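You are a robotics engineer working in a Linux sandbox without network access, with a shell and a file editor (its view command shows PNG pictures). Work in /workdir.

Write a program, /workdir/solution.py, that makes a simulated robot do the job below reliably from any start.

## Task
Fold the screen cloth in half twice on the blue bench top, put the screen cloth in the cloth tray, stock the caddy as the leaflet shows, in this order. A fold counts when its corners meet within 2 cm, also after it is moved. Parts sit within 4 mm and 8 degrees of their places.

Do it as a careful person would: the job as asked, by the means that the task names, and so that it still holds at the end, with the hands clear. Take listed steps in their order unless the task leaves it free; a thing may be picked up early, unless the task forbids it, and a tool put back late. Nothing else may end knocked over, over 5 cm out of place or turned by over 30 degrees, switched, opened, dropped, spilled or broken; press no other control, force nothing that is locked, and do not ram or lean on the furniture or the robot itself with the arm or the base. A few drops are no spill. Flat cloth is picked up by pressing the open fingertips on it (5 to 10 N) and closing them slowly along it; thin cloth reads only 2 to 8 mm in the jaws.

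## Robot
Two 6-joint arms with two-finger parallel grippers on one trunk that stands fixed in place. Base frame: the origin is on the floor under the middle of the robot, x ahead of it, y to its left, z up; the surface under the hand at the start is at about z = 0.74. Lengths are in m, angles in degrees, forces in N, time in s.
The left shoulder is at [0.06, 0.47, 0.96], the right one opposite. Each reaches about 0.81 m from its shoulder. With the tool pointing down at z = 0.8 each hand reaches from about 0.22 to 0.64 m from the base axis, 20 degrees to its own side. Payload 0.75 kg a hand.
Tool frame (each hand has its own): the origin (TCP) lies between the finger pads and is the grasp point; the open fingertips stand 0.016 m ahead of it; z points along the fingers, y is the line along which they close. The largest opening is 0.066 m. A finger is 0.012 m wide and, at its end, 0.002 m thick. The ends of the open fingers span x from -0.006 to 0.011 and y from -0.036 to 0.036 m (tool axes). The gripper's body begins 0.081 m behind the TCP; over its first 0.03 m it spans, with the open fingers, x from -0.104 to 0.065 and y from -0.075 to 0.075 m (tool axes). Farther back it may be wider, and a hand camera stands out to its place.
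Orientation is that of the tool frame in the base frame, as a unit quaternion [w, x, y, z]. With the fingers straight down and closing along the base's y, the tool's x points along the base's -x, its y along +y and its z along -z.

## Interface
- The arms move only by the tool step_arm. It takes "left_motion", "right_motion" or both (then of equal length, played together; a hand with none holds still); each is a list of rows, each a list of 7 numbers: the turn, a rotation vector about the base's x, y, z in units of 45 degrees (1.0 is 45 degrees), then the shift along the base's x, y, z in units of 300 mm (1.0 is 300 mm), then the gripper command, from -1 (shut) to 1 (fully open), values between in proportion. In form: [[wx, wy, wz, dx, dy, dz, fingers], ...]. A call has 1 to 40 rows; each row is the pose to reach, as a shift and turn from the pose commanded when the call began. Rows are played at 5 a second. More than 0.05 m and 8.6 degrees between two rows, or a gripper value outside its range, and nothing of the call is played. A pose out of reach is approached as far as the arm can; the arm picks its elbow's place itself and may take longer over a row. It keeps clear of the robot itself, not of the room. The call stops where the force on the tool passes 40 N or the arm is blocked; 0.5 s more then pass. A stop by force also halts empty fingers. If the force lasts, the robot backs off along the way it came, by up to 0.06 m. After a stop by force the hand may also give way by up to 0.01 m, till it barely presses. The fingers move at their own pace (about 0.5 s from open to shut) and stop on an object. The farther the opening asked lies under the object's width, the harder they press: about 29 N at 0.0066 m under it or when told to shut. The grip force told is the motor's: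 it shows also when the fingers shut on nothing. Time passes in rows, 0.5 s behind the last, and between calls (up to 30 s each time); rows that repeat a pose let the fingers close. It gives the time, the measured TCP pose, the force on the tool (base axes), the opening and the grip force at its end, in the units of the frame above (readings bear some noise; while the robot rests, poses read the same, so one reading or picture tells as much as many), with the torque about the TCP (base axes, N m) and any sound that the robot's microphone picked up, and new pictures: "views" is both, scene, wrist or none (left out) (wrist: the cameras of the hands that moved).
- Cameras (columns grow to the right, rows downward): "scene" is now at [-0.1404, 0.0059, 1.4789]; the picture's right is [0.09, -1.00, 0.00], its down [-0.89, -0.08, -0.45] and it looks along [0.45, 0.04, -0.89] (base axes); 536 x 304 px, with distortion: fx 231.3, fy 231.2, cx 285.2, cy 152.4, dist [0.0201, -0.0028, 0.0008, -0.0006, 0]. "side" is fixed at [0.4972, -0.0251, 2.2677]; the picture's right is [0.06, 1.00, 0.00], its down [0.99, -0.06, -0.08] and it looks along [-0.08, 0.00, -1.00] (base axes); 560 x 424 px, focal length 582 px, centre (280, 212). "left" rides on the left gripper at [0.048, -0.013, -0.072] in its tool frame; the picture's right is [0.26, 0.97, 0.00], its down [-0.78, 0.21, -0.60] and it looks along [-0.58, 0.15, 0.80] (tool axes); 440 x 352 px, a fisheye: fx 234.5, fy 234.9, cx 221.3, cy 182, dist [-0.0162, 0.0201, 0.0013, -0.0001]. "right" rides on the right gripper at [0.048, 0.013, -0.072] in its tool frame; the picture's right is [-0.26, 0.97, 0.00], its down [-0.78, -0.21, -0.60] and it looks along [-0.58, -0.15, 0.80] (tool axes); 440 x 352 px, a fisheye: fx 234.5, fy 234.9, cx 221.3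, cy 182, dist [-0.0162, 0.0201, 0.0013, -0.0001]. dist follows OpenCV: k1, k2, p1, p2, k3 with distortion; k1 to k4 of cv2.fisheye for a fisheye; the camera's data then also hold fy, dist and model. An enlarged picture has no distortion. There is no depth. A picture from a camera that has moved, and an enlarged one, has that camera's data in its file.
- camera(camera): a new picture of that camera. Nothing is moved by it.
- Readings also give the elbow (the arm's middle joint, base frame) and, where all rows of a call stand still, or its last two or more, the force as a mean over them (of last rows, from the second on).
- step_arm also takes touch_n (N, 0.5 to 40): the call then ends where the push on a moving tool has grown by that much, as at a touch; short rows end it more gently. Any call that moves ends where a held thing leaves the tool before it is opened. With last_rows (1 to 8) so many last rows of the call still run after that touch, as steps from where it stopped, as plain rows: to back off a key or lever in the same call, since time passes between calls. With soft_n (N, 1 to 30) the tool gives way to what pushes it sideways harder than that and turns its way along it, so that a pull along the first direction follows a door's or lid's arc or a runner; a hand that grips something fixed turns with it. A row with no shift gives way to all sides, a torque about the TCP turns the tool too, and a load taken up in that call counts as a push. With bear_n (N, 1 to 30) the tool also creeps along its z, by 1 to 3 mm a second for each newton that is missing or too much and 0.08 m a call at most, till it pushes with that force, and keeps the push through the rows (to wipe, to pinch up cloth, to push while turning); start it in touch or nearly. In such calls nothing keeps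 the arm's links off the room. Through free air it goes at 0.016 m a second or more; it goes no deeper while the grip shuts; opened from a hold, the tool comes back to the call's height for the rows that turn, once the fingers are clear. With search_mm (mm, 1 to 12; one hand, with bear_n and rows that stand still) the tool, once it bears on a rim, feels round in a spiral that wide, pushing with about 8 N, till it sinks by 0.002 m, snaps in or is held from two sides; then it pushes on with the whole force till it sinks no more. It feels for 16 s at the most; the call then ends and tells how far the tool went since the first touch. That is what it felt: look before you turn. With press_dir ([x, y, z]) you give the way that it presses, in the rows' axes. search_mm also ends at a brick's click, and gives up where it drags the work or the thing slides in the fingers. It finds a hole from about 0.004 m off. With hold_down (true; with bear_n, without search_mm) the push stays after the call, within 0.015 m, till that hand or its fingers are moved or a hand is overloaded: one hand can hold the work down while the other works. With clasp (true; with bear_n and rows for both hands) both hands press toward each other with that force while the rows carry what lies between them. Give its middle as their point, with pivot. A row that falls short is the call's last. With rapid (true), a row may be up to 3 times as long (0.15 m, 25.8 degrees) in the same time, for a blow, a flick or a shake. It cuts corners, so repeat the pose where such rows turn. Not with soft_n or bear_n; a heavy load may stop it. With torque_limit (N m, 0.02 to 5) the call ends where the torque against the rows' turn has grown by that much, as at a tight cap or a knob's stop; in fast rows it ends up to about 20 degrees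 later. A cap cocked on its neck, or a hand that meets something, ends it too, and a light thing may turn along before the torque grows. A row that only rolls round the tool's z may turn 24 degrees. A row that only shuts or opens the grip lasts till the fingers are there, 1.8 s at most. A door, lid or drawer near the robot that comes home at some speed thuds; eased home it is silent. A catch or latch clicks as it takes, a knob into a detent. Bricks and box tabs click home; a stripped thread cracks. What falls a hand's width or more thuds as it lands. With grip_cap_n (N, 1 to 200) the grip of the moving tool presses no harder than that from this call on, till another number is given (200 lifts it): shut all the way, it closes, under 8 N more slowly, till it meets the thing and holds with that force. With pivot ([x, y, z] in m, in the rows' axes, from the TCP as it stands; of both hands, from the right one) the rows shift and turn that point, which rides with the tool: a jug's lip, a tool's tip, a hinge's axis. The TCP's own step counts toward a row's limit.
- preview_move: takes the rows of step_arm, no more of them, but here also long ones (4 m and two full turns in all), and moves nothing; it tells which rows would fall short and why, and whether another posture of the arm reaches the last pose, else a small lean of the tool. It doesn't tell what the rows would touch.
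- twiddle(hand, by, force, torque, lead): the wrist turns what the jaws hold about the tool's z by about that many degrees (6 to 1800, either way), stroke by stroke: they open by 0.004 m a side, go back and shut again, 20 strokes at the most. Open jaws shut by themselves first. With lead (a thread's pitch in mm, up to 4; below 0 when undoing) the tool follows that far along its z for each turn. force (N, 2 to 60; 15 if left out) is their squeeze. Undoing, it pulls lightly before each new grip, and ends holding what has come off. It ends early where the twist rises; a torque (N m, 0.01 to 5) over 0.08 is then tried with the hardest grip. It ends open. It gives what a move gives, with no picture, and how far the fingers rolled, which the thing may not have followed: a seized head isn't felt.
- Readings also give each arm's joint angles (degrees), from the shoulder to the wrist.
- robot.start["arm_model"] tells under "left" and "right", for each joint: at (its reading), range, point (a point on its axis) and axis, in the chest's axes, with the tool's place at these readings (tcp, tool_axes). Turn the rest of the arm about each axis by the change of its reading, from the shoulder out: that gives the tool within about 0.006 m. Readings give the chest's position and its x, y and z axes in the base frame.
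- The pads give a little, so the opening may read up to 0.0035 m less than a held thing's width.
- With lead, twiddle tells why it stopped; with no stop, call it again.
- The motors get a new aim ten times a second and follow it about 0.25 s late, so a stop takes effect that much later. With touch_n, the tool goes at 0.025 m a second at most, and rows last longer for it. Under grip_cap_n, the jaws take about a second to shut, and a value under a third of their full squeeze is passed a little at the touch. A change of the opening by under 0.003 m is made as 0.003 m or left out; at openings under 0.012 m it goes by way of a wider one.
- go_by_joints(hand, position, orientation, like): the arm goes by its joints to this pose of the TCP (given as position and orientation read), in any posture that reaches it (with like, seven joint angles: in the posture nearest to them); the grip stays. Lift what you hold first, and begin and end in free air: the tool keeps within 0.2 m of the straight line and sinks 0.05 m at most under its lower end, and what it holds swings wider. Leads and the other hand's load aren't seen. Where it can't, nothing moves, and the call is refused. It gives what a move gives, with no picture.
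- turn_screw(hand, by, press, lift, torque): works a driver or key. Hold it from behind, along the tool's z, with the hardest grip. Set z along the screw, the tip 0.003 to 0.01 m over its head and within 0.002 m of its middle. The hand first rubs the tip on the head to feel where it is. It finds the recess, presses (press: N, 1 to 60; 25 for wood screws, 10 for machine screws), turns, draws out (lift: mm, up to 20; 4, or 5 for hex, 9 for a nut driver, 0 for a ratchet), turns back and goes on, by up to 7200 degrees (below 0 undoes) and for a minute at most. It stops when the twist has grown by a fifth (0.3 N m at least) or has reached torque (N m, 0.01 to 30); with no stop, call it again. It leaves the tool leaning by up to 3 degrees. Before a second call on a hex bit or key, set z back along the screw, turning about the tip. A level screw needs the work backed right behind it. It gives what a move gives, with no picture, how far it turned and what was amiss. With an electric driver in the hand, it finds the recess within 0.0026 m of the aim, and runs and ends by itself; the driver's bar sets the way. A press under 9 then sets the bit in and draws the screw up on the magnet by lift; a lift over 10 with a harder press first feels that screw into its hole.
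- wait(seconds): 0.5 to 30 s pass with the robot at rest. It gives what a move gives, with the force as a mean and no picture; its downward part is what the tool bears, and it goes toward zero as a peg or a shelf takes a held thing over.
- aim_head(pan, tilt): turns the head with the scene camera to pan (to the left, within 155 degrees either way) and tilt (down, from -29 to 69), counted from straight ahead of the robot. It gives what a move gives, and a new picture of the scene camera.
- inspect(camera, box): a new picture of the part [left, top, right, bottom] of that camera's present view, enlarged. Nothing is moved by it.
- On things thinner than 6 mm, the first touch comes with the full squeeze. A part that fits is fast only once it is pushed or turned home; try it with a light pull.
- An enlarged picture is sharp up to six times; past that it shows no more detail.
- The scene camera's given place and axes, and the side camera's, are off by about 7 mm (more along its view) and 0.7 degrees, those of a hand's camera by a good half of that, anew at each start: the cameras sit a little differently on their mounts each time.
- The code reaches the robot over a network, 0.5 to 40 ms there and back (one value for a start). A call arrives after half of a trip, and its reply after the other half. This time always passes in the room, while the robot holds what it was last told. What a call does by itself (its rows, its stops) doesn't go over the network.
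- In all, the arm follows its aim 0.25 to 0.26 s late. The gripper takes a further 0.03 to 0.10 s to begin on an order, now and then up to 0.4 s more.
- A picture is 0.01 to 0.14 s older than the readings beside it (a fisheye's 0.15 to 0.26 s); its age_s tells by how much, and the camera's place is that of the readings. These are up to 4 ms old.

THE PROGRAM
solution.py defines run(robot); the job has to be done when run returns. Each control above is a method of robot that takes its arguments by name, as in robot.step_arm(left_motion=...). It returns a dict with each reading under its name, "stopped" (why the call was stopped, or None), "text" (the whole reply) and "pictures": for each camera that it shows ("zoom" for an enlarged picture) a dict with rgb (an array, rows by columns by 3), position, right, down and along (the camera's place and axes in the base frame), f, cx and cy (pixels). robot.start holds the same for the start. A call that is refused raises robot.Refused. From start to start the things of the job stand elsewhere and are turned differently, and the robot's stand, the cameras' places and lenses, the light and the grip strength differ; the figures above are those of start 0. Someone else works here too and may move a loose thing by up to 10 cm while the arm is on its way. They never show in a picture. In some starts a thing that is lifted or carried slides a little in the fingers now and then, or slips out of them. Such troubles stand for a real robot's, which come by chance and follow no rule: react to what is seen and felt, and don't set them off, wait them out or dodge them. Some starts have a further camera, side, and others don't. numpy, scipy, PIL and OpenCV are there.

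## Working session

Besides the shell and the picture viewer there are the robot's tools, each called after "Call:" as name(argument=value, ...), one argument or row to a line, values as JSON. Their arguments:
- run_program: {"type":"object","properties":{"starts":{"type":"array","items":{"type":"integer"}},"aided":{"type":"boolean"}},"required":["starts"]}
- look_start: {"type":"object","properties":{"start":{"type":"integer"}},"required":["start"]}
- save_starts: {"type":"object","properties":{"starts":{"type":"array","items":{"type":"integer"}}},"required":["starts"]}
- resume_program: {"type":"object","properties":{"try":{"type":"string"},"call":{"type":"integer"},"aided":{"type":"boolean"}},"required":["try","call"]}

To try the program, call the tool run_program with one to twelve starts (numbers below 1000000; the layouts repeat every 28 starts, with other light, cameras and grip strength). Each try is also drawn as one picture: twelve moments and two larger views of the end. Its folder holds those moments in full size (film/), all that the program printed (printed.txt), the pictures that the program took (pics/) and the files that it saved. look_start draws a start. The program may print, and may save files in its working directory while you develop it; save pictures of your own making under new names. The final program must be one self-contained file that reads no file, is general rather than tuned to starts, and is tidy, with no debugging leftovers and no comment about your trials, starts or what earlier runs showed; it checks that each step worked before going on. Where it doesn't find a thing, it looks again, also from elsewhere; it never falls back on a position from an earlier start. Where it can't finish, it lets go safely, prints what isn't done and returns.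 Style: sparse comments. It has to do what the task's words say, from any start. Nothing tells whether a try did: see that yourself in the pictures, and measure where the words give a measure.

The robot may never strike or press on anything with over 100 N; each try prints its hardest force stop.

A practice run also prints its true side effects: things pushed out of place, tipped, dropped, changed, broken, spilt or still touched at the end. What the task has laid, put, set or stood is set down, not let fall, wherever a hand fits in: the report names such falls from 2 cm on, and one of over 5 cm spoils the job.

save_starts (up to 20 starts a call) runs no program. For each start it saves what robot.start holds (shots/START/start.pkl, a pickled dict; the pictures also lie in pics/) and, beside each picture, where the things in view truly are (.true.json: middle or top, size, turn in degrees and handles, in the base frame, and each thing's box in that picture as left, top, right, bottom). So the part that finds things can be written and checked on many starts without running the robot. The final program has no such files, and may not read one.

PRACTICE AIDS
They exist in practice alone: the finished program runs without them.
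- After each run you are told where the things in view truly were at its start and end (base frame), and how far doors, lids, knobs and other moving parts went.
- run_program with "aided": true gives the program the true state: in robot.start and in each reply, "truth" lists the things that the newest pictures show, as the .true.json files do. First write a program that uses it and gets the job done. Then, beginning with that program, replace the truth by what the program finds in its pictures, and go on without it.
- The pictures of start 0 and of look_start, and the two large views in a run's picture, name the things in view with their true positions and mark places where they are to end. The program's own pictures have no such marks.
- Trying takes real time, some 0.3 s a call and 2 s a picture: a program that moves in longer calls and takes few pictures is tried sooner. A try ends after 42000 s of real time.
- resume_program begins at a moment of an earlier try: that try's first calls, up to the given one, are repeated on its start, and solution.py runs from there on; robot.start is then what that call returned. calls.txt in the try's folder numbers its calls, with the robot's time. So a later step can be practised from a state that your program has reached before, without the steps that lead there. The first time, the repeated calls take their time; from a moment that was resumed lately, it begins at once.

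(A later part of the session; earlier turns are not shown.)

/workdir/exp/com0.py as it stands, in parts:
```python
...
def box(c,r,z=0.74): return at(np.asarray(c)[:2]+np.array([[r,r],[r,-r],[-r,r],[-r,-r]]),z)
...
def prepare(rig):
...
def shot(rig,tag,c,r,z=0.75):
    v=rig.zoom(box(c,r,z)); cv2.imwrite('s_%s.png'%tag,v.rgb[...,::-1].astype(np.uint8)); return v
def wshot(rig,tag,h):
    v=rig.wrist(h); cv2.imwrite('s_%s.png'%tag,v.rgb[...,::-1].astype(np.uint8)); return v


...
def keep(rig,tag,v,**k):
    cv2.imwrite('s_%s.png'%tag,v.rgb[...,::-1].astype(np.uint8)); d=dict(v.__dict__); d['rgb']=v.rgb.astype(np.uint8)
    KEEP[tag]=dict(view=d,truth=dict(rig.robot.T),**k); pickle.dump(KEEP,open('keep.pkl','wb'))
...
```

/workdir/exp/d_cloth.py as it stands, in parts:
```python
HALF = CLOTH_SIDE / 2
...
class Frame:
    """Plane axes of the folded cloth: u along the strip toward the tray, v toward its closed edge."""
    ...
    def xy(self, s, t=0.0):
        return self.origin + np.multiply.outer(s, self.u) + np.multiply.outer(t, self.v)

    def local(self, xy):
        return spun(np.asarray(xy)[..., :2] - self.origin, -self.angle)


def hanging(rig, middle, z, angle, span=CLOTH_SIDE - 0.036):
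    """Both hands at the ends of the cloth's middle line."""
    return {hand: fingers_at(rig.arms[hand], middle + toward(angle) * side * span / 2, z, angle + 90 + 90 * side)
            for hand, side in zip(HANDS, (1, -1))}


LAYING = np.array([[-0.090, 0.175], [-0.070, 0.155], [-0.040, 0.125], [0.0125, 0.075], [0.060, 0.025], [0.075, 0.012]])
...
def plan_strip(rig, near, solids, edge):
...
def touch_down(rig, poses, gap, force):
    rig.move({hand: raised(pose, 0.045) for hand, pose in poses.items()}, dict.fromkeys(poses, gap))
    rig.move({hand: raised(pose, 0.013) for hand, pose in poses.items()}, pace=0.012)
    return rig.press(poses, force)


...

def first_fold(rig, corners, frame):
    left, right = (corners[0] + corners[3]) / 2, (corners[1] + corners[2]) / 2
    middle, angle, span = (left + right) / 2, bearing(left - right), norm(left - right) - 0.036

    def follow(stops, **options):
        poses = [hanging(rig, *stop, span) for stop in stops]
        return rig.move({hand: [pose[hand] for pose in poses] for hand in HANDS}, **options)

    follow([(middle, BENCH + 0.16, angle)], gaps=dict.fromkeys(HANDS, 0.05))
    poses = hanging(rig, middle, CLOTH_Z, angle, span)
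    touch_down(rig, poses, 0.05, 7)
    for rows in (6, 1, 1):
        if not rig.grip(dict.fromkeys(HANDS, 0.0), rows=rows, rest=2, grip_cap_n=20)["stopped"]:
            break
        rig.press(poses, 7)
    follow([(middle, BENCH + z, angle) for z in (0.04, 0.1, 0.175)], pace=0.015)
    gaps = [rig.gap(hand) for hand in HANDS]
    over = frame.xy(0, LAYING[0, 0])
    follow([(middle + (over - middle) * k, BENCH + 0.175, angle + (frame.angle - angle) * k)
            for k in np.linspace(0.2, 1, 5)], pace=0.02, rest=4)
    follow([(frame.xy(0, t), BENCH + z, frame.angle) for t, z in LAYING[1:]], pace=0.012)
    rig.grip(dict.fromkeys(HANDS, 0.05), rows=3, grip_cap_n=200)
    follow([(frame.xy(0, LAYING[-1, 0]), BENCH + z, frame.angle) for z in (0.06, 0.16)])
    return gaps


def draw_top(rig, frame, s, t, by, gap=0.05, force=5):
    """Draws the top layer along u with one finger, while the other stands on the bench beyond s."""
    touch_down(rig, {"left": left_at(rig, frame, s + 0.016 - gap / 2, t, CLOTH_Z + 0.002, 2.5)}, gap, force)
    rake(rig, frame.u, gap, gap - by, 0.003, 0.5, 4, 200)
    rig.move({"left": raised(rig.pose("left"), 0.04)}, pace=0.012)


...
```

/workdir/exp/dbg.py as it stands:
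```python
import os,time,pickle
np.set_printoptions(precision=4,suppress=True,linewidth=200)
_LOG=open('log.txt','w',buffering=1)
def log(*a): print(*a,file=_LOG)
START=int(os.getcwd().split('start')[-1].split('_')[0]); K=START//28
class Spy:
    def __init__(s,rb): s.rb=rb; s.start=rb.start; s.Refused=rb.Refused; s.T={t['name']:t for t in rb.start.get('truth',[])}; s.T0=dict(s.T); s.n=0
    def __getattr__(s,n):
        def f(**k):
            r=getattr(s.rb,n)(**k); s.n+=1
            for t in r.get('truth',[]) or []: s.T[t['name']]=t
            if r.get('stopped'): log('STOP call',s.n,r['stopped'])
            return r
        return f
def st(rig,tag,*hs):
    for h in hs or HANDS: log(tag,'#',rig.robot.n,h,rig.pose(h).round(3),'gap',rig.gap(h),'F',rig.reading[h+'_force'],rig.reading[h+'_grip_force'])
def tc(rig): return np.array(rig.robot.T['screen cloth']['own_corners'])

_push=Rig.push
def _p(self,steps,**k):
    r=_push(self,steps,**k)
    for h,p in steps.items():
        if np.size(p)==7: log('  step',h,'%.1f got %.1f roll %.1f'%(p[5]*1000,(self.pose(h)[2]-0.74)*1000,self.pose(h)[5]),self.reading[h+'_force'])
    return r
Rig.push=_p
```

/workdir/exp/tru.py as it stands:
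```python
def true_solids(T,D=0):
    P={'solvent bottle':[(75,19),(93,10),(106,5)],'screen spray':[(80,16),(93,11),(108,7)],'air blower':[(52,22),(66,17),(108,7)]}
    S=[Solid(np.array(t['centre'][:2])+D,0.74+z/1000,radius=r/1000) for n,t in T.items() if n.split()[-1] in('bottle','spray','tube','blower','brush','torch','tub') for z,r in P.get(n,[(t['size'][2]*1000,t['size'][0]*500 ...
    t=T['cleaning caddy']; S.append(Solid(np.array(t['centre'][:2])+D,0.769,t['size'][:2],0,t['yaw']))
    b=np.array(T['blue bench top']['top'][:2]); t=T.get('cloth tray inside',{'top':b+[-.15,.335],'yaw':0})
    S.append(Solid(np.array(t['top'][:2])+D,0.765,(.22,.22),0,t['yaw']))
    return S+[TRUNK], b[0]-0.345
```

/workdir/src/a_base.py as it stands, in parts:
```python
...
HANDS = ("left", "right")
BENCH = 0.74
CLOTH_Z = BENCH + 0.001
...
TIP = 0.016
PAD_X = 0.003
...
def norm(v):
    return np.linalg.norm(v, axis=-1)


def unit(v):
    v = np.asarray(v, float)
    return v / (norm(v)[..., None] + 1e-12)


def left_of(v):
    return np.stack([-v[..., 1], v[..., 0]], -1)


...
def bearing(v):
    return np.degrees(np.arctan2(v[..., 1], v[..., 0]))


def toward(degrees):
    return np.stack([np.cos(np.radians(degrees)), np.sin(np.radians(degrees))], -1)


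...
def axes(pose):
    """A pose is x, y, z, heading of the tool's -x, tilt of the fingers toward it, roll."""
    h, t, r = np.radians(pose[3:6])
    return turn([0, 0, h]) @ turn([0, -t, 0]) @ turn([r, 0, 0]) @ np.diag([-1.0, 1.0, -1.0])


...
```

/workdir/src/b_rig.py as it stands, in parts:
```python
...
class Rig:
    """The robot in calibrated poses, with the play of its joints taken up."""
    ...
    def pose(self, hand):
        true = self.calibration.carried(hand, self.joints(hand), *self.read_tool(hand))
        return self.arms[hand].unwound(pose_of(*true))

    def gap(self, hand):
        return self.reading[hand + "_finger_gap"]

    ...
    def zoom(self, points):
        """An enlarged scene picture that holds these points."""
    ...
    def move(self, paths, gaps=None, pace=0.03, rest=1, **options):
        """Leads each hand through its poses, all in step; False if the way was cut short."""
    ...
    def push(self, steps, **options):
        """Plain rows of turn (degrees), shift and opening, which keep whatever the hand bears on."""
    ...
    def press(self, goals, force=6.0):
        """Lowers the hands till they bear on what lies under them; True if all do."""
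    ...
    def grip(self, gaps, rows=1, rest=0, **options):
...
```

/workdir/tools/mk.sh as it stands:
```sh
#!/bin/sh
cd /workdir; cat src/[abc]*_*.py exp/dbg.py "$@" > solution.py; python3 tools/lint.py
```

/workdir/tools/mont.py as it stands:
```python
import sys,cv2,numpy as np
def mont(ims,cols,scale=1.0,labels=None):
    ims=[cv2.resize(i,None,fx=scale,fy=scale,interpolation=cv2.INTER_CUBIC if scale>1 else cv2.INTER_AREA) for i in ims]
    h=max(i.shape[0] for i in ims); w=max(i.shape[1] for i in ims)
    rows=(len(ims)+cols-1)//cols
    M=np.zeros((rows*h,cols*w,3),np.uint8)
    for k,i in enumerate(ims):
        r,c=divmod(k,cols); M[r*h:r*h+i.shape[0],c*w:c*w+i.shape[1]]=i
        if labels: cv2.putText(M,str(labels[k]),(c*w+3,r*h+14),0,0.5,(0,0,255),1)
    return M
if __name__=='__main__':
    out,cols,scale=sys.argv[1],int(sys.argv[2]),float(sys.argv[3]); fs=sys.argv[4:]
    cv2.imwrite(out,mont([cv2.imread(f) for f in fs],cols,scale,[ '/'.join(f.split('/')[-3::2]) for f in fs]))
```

```bash
cd /workdir; cat > exp/e20.py <<'E'
def run(robot):
    rig=Rig(Spy(robot))
    scene,C=prepare(rig); D=(C-tc(rig)[:,:2]).mean(0); S,edge=true_solids(rig.robot.T,D)
    frame,m=plan_strip(rig,C.mean(0),S,edge); corners=C
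    left, right = (corners[0] + corners[3]) / 2, (corners[1] + corners[2]) / 2
    middle, angle, span = (left + right) / 2, bearing(left - right), norm(left - right) - 0.036
    F=Frame(middle,angle)
    def rep(tag,f):
        shot(rig,tag,f.origin,0.2,0.78); Q=tc(rig); L=(np.c_[f.local(Q[:,:2]+D),Q[:,2]-0.741]*1000).round()
        log(tag,'c0 %s c3 %s c1 %s c2 %s'%tuple(L[[0,3,1,2]]),*['%s %s %s'%(h[0],(f.local(rig.pose(h))*1000).round(),rig.pose(h)[4:].round(1)) for h in HANDS])
    def follow(stops, **options):
        poses = [hanging(rig, *stop, span) for stop in stops]
        return rig.move({hand: [pose[hand] for pose in poses] for hand in HANDS}, **options)
    follow([(middle, BENCH + 0.16, angle)], gaps=dict.fromkeys(HANDS, 0.05))
    poses = hanging(rig, middle, CLOTH_Z, angle, span)
    touch_down(rig, poses, 0.05, 7); rep('1touch',F)
    for rows in (6, 1, 1):
        if not rig.grip(dict.fromkeys(HANDS, 0.0), rows=rows, rest=2, grip_cap_n=20)["stopped"]:
            break
        rig.press(poses, 7)
    rep('2shut',F); wshot(rig,'2l','left'); wshot(rig,'2r','right')
    follow([(middle, BENCH + z, angle) for z in (0.04, 0.1, 0.175)], pace=0.015); rep('3lift',F)
    over = frame.xy(0, LAYING[0, 0])
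    follow([(middle + (over - middle) * k, BENCH + 0.175, angle + (frame.angle - angle) * k)
            for k in np.linspace(0.2, 1, 5)], pace=0.02, rest=4); rep('4over',frame)
    follow([(frame.xy(0, t), BENCH + z, frame.angle) for t, z in LAYING[1:]], pace=0.012); rep('5laid',frame)
    rig.grip(dict.fromkeys(HANDS, 0.05), rows=3, grip_cap_n=200)
    follow([(frame.xy(0, LAYING[-1, 0]), BENCH + z, frame.angle) for z in (0.06, 0.16)]); rep('6free',frame)
E
tools/mk.sh exp/d_cloth.py exp/tru.py exp/com0.py exp/e20.py
```

```text
(no output)
```

Call:
run_program(
  starts=[37,54,47],
  aided=true,
)

```text
start 37: the program ran to its end; ended at 47 s after 30 calls; force stops 0; side effects: none; picture: runs/025_start37/film.png
truly, at the start (base frame, m): screen cloth middle [0.484, 0.059, 0.741], its own corners [[0.342, 0.216, 0.741], [0.327, -0.082, 0.741], [0.625, -0.092, 0.742], [0.638, 0.196, 0.741]], 100% lying open; blue bench top top [0.585, 0.025, 0.74], turned -90.0 degrees; cloth tray inside top [0.435, 0.36, 0.744], turned -90.0 degrees; cleaning caddy middle [0.507, -0.409, 0.754], turned -89.0 degrees; solvent bottle middle [0.352, -0.357, 0.793], turned -1.0 degrees; screen spray middle [0.339, -0.222, 0.794], turned 50.0 degrees; finger cot tube middle [0.291, -0.343, 0.775], turned -10.0 degrees; air blower middle [0.602, -0.226, 0.794], turned 103.0 degrees; swab tube middle [0.274, -0.485, 0.783], turned -42.0 degrees; lens brush middle [0.284, -0.113, 0.78], turned 97.0 degrees; inspection torch middle [0.351, -0.512, 0.782], turned 6.0 degrees; sticker tub middle [0.36, -0.142, 0.769], turned -89.0 degrees; leaflet middle [0.771, -0.227, 0.873], turned -97.0 degrees
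truly, at the end (base frame, m): screen cloth middle [0.382, 0.074, 0.742], its own corners [[0.482, 0.203, 0.741], [0.395, -0.079, 0.741], [0.395, -0.098, 0.743], [0.514, 0.172, 0.741]], 56% lying open; blue bench top top [0.585, 0.025, 0.74], turned -90.0 degrees; cloth tray inside top [0.435, 0.36, 0.744], turned -90.0 degrees; cleaning caddy middle [0.507, -0.409, 0.754], turned -89.0 degrees; solvent bottle middle [0.352, -0.357, 0.793], turned -1.0 degrees; screen spray middle [0.339, -0.222, 0.794], turned 50.0 degrees; finger cot tube middle [0.291, -0.343, 0.775], turned -10.0 degrees; air blower middle [0.602, -0.226, 0.794], turned 103.0 degrees; swab tube middle [0.274, -0.485, 0.783], turned -42.0 degrees; lens brush middle [0.284, -0.113, 0.78], turned 97.0 degrees; inspection torch middle [0.351, -0.512, 0.782], turned 6.0 degrees; sticker tub middle [0.36, -0.142, 0.769], turned -89.0 degrees; cloth tray middle [0.435, 0.36, 0.752], turned -90.0 degrees

start 54: the program ran to its end; ended at 45 s after 28 calls; force stops 0; side effects: none; picture: runs/025_start54/film.png
truly, at the start (base frame, m): screen cloth middle [0.482, 0.06, 0.741], its own corners [[0.323, 0.198, 0.741], [0.343, -0.098, 0.741], [0.64, -0.073, 0.742], [0.619, 0.214, 0.741]], 100% lying open; blue bench top top [0.635, 0.025, 0.74], turned -90.0 degrees; cloth tray inside top [0.485, 0.36, 0.744], turned -90.0 degrees; cleaning caddy middle [0.604, -0.38, 0.754], turned 75.0 degrees; solvent bottle middle [0.412, -0.305, 0.793], turned 83.0 degrees; screen spray middle [0.472, -0.381, 0.794], turned 127.0 degrees; finger cot tube middle [0.458, -0.194, 0.775], turned 31.0 degrees; air blower middle [0.422, -0.475, 0.794], turned -167.0 degrees; swab tube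 middle [0.301, -0.421, 0.783], turned -62.0 degrees; lens brush middle [0.645, -0.109, 0.78], turned 153.0 degrees; inspection torch middle [0.476, -0.254, 0.782], turned -149.0 degrees; sticker tub middle [0.372, -0.154, 0.769], turned 71.0 degrees; cloth tray middle [0.485, 0.36, 0.752], turned -90.0 degrees
truly, at the end (base frame, m): screen cloth middle [0.377, 0.065, 0.742], its own corners [[0.47, 0.199, 0.741], [0.394, -0.09, 0.741], [0.393, -0.105, 0.743], [0.505, 0.17, 0.741]], 55% lying open; blue bench top top [0.635, 0.025, 0.74], turned -90.0 degrees; cloth tray inside top [0.485, 0.36, 0.744], turned -90.0 degrees; cleaning caddy middle [0.604, -0.38, 0.754], turned 75.0 degrees; solvent bottle middle [0.412, -0.305, 0.793], turned 83.0 degrees; screen spray middle [0.472, -0.381, 0.794], turned 127.0 degrees; finger cot tube middle [0.458, -0.194, 0.775], turned 31.0 degrees; air blower middle [0.422, -0.475, 0.794], turned -167.0 degrees; swab tube middle [0.301, -0.421, 0.783], turned -62.0 degrees; lens brush middle [0.645, -0.109, 0.78], turned 153.0 degrees; inspection torch middle [0.476, -0.254, 0.782], turned -149.0 degrees; sticker tub middle [0.372, -0.154, 0.769], turned 71.0 degrees; cloth tray middle [0.485, 0.36, 0.752], turned -90.0 degrees

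start 47: the program ran to its end; ended at 48 s after 33 calls; force stops 0; side effects: none; picture: runs/025_start47/film.png
truly, at the start (base frame, m): screen cloth middle [0.407, 0.12, 0.741], its own corners [[0.243, 0.253, 0.741], [0.273, -0.043, 0.741], [0.57, -0.008, 0.742], [0.539, 0.279, 0.741]], 100% lying open; blue bench top top [0.585, 0.075, 0.74], turned -90.0 degrees; cloth tray inside top [0.435, 0.41, 0.744], turned -90.0 degrees; cleaning caddy middle [0.554, -0.308, 0.754], turned -65.0 degrees; solvent bottle middle [0.398, -0.307, 0.793], turned 50.0 degrees; screen spray middle [0.264, -0.337, 0.794], turned -171.0 degrees; finger cot tube middle [0.329, -0.388, 0.775], turned 166.0 degrees; air blower middle [0.293, -0.264, 0.794], turned 148.0 degrees; swab tube middle [0.291, -0.1, 0.783], turned -156.0 degrees; lens brush middle [0.447, -0.135, 0.78], turned -152.0 degrees; inspection torch middle [0.368, -0.442, 0.782], turned 43.0 degrees; sticker tub middle [0.385, -0.114, 0.769], turned -142.0 degrees; cloth tray middle [0.435, 0.41, 0.752], turned -90.0 degrees
truly, at the end (base frame, m): screen cloth middle [0.39, 0.111, 0.743], its own corners [[0.509, 0.211, 0.741], [0.352, -0.041, 0.741], [0.412, -0.054, 0.742], [0.519, 0.221, 0.741]], 54% lying open; cloth tray inside top [0.435, 0.41, 0.744], turned -90.0 degrees; cleaning caddy middle [0.554, -0.308, 0.754], turned -65.0 degrees; solvent bottle middle [0.398, -0.307, 0.793], turned 50.0 degrees; screen spray middle [0.264, -0.337, 0.794], turned -171.0 degrees; finger cot tube middle [0.329, -0.388, 0.775], turned 166.0 degrees; air blower middle [0.293, -0.264, 0.794], turned 148.0 degrees; swab tube middle [0.291, -0.1, 0.783], turned -156.0 degrees; lens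 brush middle [0.447, -0.135, 0.78], turned -152.0 degrees; inspection torch middle [0.368, -0.442, 0.782], turned 43.0 degrees; sticker tub middle [0.385, -0.114, 0.769], turned -142.0 degrees; cloth tray middle [0.435, 0.41, 0.752], turned -90.0 degrees
```

```bash
cd /workdir; for s in 37 54 47; do grep -E '^([1-6]|STOP)' runs/025_start$s/log.txt | sed 's/\.\([] ]\)/\1/g; s/  */ /g' | cut -c1-170; echo; done;  python tools/mont.py v/m.png 4 0.7 $(for s in 37 54 47; do for t in 2shut 2l 2r 3lift; do echo runs/025_start$s/s_$t.png; done; done)
```

```text
1touch c0 [149 149 0] c3 [ 144 -148 0] c1 [-149 149 0] c2 [-144 -149 1] l [126 3] [ 0.2 -0.1] r [-125 -2] [ 0.3 -0.1]
2shut c0 [150 125 0] c3 [ 145 -133 0] c1 [-149 130 0] c2 [-151 -134 1] l [124 4] [0.3 0 ] r [-124 -2] [ 0.3 -0.1]
3lift c0 [157 4 42] c3 [136 -1 11] c1 [-141 2 27] c2 [-156 -6 29] l [129 3] [-1.1 -1.8] r [-128 -2] [8.7 1 ]
4over c0 [ 154 -101 65] c3 [ 136 -102 33] c1 [-142 -95 43] c2 [-157 -102 47] l [127 -92] [8.4 0.2] r [-124 -91] [-0 -0.8]
5laid c0 [154 -29 0] c3 [136 -69 0] c1 [-141 -41 0] c2 [-159 -48 2] l [131 77] [0.1 0.2] r [-128 78] [ 0.5 -1.1]
6free c0 [154 -29 0] c3 [136 -69 0] c1 [-141 -41 0] c2 [-159 -48 2] l [123 72] [-0.2 0.1] r [-126 73] [-1 -0.1]

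1touch c0 [149 148 0] c3 [ 143 -149 0] c1 [-149 148 0] c2 [-145 -149 1] l [126 2] [-0.1 0.1] r [-127 1] [ 2 -0]
2shut c0 [150 131 0] c3 [ 147 -131 0] c1 [-150 133 0] c2 [-151 -129 1] l [125 1] [0.1 0.3] r [-126 1] [ 2.7 -0.4]
3lift c0 [158 11 46] c3 [140 8 13] c1 [-138 5 20] c2 [-152 -8 22] l [125 0] [-0.9 -1.1] r [-131 3] [12.7 2.6]
4over c0 [156 -86 68] c3 [138 -92 37] c1 [-140 -97 46] c2 [-153 -105 49] l [128 -91] [13.2 0.3] r [-122 -92] [-0.3 -1.2]
5laid c0 [151 -12 0] c3 [134 -56 0] c1 [-148 -30 0] c2 [-163 -30 3] l [127 78] [0 0.2] r [-129 77] [ 0.8 -0.9]
6free c0 [150 -13 0] c3 [133 -55 0] c1 [-148 -30 0] c2 [-163 -34 2] l [124 74] [0.2 0.4] r [-125 77] [-1.1 0.1]

1touch c0 [148 149 0] c3 [ 145 -148 0] c1 [-151 145 0] c2 [-144 -149 1] l [126 0] [-0.3 0.1] r [-126 -0] [ 2.3 -0.1]
STOP call 16 stopped in row 2 (left hand): the held thing left the tool; the commanded pose is now the measured one
2shut c0 [146 131 0] c3 [ 151 -129 0] c1 [-152 116 0] c2 [-147 -140 1] l [125 -2] [0.5 0.3] r [-121 -4] [ 2.9 -0.4]
3lift c0 [147 -14 43] c3 [148 -33 49] c1 [-149 11 56] c2 [-135 -12 20] l [121 -5] [-0.3 0.2] r [-122 -8] [11.6 0.2]
4over c0 [139 -96 43] c3 [ 148 -109 50] c1 [-157 -83 68] c2 [-144 -98 33] l [125 -93] [6 0] r [-128 -90] [ 7.9 -1.2]
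5laid c0 [133 -49 0] c3 [146 -55 0] c1 [-159 6 0] c2 [-150 -55 1] l [129 78] [ 0.2 -0.2] r [-132 73] [ 0.8 -0.9]
6free c0 [133 -49 0] c3 [146 -55 0] c1 [-159 6 0] c2 [-150 -55 1] l [126 74] [-0.1 -0.5] r [-124 77] [-0.9 0.2]
```

View /workdir/v/m.png

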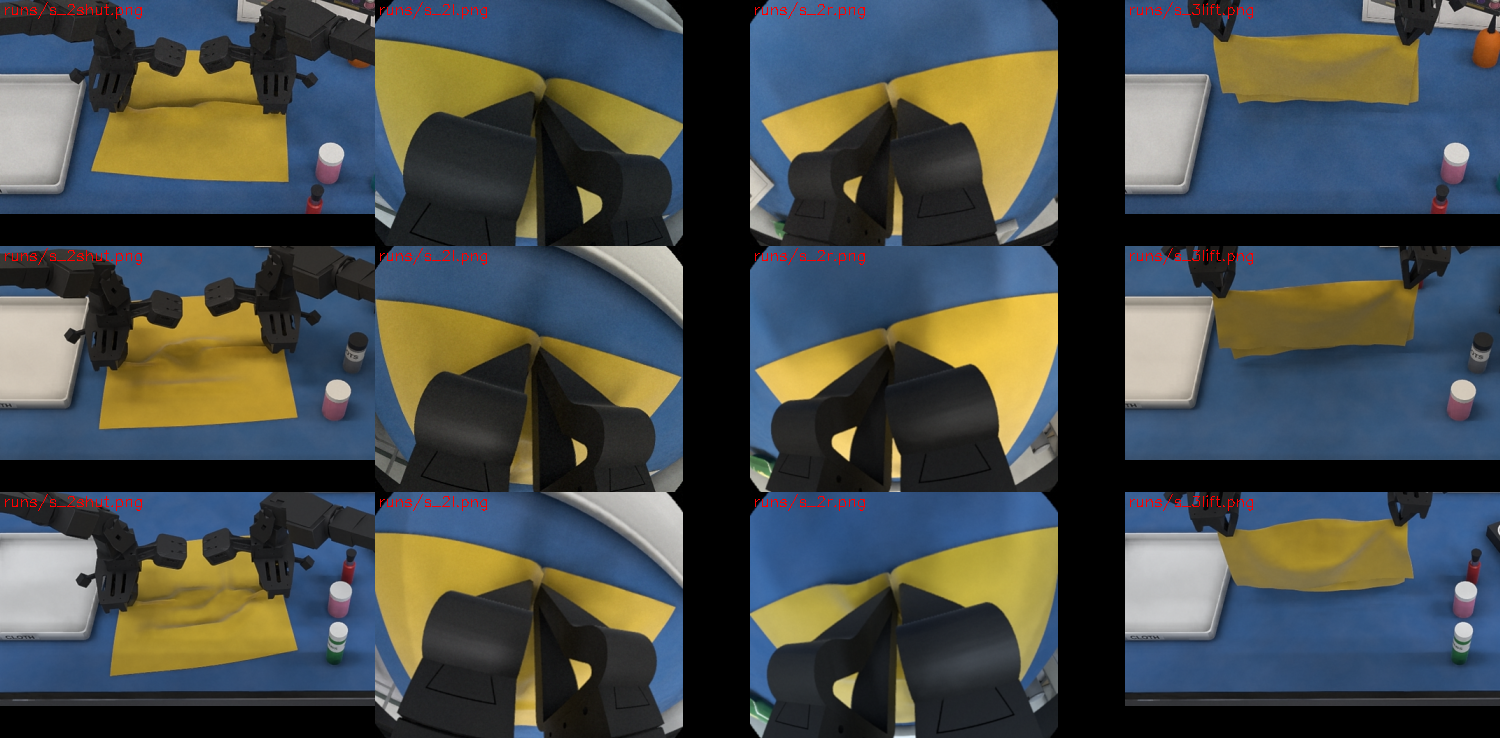

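```bash
cd /workdir
python - <<'E'
s=open('exp/d_cloth.py').read()
a=s.index('def first_fold'); b=s.index('def draw_top')
s=s[:a]+'''def tip_of(pose):
    return pose[:3] + axes(pose) @ [PAD_X, 0, TIP]


def follow(rig, stops, span, **options):
    poses = [hanging(rig, *stop, span) for stop in stops]
    return rig.move({hand: [pose[hand] for pose in poses] for hand in HANDS}, **options)


def pinch_line(rig, left, right, gap=0.05, force=7, rows=6, slack=0.008, apart=True):
    """Pinches the cloth 18 mm inside both points; gives the middle, angle and span to carry it by."""
    middle, angle, span = (left + right) / 2, bearing(left - right), norm(left - right) - 0.036
    follow(rig, [(middle, BENCH + 0.16, angle)], span, gaps=dict.fromkeys(HANDS, gap))
    poses = hanging(rig, middle, CLOTH_Z, angle, span)
    touch_down(rig, poses, gap, force)
    stops = 0
    for hands in ([("left",), ("right",)] if apart else [HANDS]):
        for count in (rows, 1, 1):
            if not rig.grip(dict.fromkeys(hands, 0.0), rows=count, rest=2, grip_cap_n=20)["stopped"]:
                break
            stops += 1 + 9 * (hands == ("right",))
            rig.press({hand: poses[hand] for hand in hands}, force - 3)
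    rig.stops = stops
    span = norm(tip_of(rig.pose("left")) - tip_of(rig.pose("right"))) - slack
    return middle, angle, span


def slacken(rig, angle, slack):
    rig.push({hand: [[0, 0, 0, *toward(angle) * side * slack / 2 * k, z, 0] for k, z in ((0.6, 0.005), (1, 0.012), (1, 0.02))]
              for hand, side in zip(HANDS, (-1, 1))})


def first_fold(rig, corners, frame, slack=0.008, taut=True, spy=lambda tag: 0, **how):
    middle, angle, span = pinch_line(rig, (corners[0] + corners[3]) / 2, (corners[1] + corners[2]) / 2, slack=slack, **how)
    spy("shut")
    slacken(rig, angle, slack)
    follow(rig, [(middle, BENCH + z, angle) for z in (0.04, 0.1, 0.175)], span, pace=0.015)
    gaps = [rig.gap(hand) for hand in HANDS]
    over = frame.xy(0, LAYING[0, 0])
    follow(rig, [(middle + (over - middle) * k, BENCH + 0.175, angle + (frame.angle - angle) * k)
                 for k in np.linspace(0.2, 1, 5)], span, pace=0.02, rest=4)
    spy("hang")
    follow(rig, [(frame.xy(0, t), BENCH + z, frame.angle) for t, z in LAYING[1:-1]], span, pace=0.012, rest=0)
    span += slack * taut
    follow(rig, [(frame.xy(0, LAYING[-1, 0]), BENCH + LAYING[-1, 1], frame.angle)], span, pace=0.008)
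    rig.grip(dict.fromkeys(HANDS, 0.05), rows=3, grip_cap_n=200)
    follow(rig, [(frame.xy(0, LAYING[-1, 0]), BENCH + z, frame.angle) for z in (0.06, 0.16)], span)
    return gaps


def spread_out(rig, left, right, frame):
    """Lifts the cloth by two points 3 cm inside one edge and lays it flat round the frame's origin."""
    middle, angle, span = pinch_line(rig, left, right, 0.04, slack=0.006)
    slacken(rig, angle, 0.006)
    over = frame.xy(0, HALF)
    follow(rig, [(middle + (over - middle) * k, BENCH + z, angle + (frame.angle - angle) * k)
                 for k, z in ((0, 0.04), (0.3, 0.15), (0.7, 0.26), (1, 0.30))], span, pace=0.02, rest=6)
    gaps = [rig.gap(hand) for hand in HANDS]
    follow(rig, [(frame.xy(0, t), BENCH + z, frame.angle)
                 for t, z in ((HALF, 0.27), (0.12, 0.24), (0, 0.125), (-0.1, 0.03), (-0.125, 0.012))], span, pace=0.015)
    rig.grip(dict.fromkeys(HANDS, 0.04), rows=3, grip_cap_n=200)
    follow(rig, [(frame.xy(0, t), BENCH + z, frame.angle) for t, z in ((-0.15, 0.015), (-0.15, 0.16))], span, pace=0.015)
    return gaps


'''+s[b:]
open('exp/d_cloth.py','w').write(s)
E
cat > exp/e21.py <<'E'
def run(robot):
    rig=Rig(Spy(robot)); rng=np.random.default_rng(START); ch=lambda *a:a[rng.integers(len(a))]
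    scene,C=prepare(rig); D=(C-tc(rig)[:,:2]).mean(0); S,edge=true_solids(rig.robot.T,D)
    f,m=plan_strip(rig,C.mean(0),S,edge); home=Frame(C.mean(0),bearing(C[0]+C[3]-C[1]-C[2])); I=[0,1,2,3]
    for n in range(5):
        how=dict(slack=ch(0.004,0.008,0.013),taut=ch(0,1),apart=ch(0,1,1),rows=ch(1,6),gap=ch(0.04,0.05),force=ch(5,8)); R={}
        F=Frame(C.mean(0),bearing(C[0]+C[3]-C[1]-C[2]))
        def spy(tag):
            shot(rig,'%s%d'%(tag,n),f.origin,0.22); Q=tc(rig)[I]
            R[tag]=(np.round(1000*(F.local(Q[:,:2]+D)-F.local(C))[[0,3,1,2],1]) if tag=='shut' else np.round(1000*(Q[[0,3,1,2],2]-0.741))).astype(int).tolist()
        g=first_fold(rig,C,f,spy=spy,**how); keep(rig,'c%d'%n,rig.zoom(box(f.origin,0.17)),D=D,f=(f.origin,f.angle),I=I); Q=tc(rig)[I][:,:2]+D; L=f.local(Q)
        log('R',dict(n=n,**how,stops=rig.stops,**R,e=np.round(1000*np.r_[L[3]-L[0],L[2]-L[1]]).astype(int).tolist()))
        if n==4: break
        w=left_of(unit(Q[3]-Q[2]))*0.032; g=spread_out(rig,Q[3]+w,Q[2]+w,home); shot(rig,'s%d'%n,home.origin,0.2)
        Q=tc(rig)[:,:2]+D; I=[int(norm(Q-c).argmin()) for c in home.xy(np.array([1,-1,-1,1])*HALF,np.array([1,1,-1,-1])*HALF)]; C=Q[I]
        sides=norm(C-np.roll(C,1,0))*1000; log('U',g,sides.round(),(home.local(C.mean(0))*1000).round(),rig.robot.T['screen cloth']['lies_open'])
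        if len(set(I))<4 or sides.min()<275: break
E
tools/mk.sh exp/d_cloth.py exp/tru.py exp/com0.py exp/e21.py
```

```text
(no output)
```

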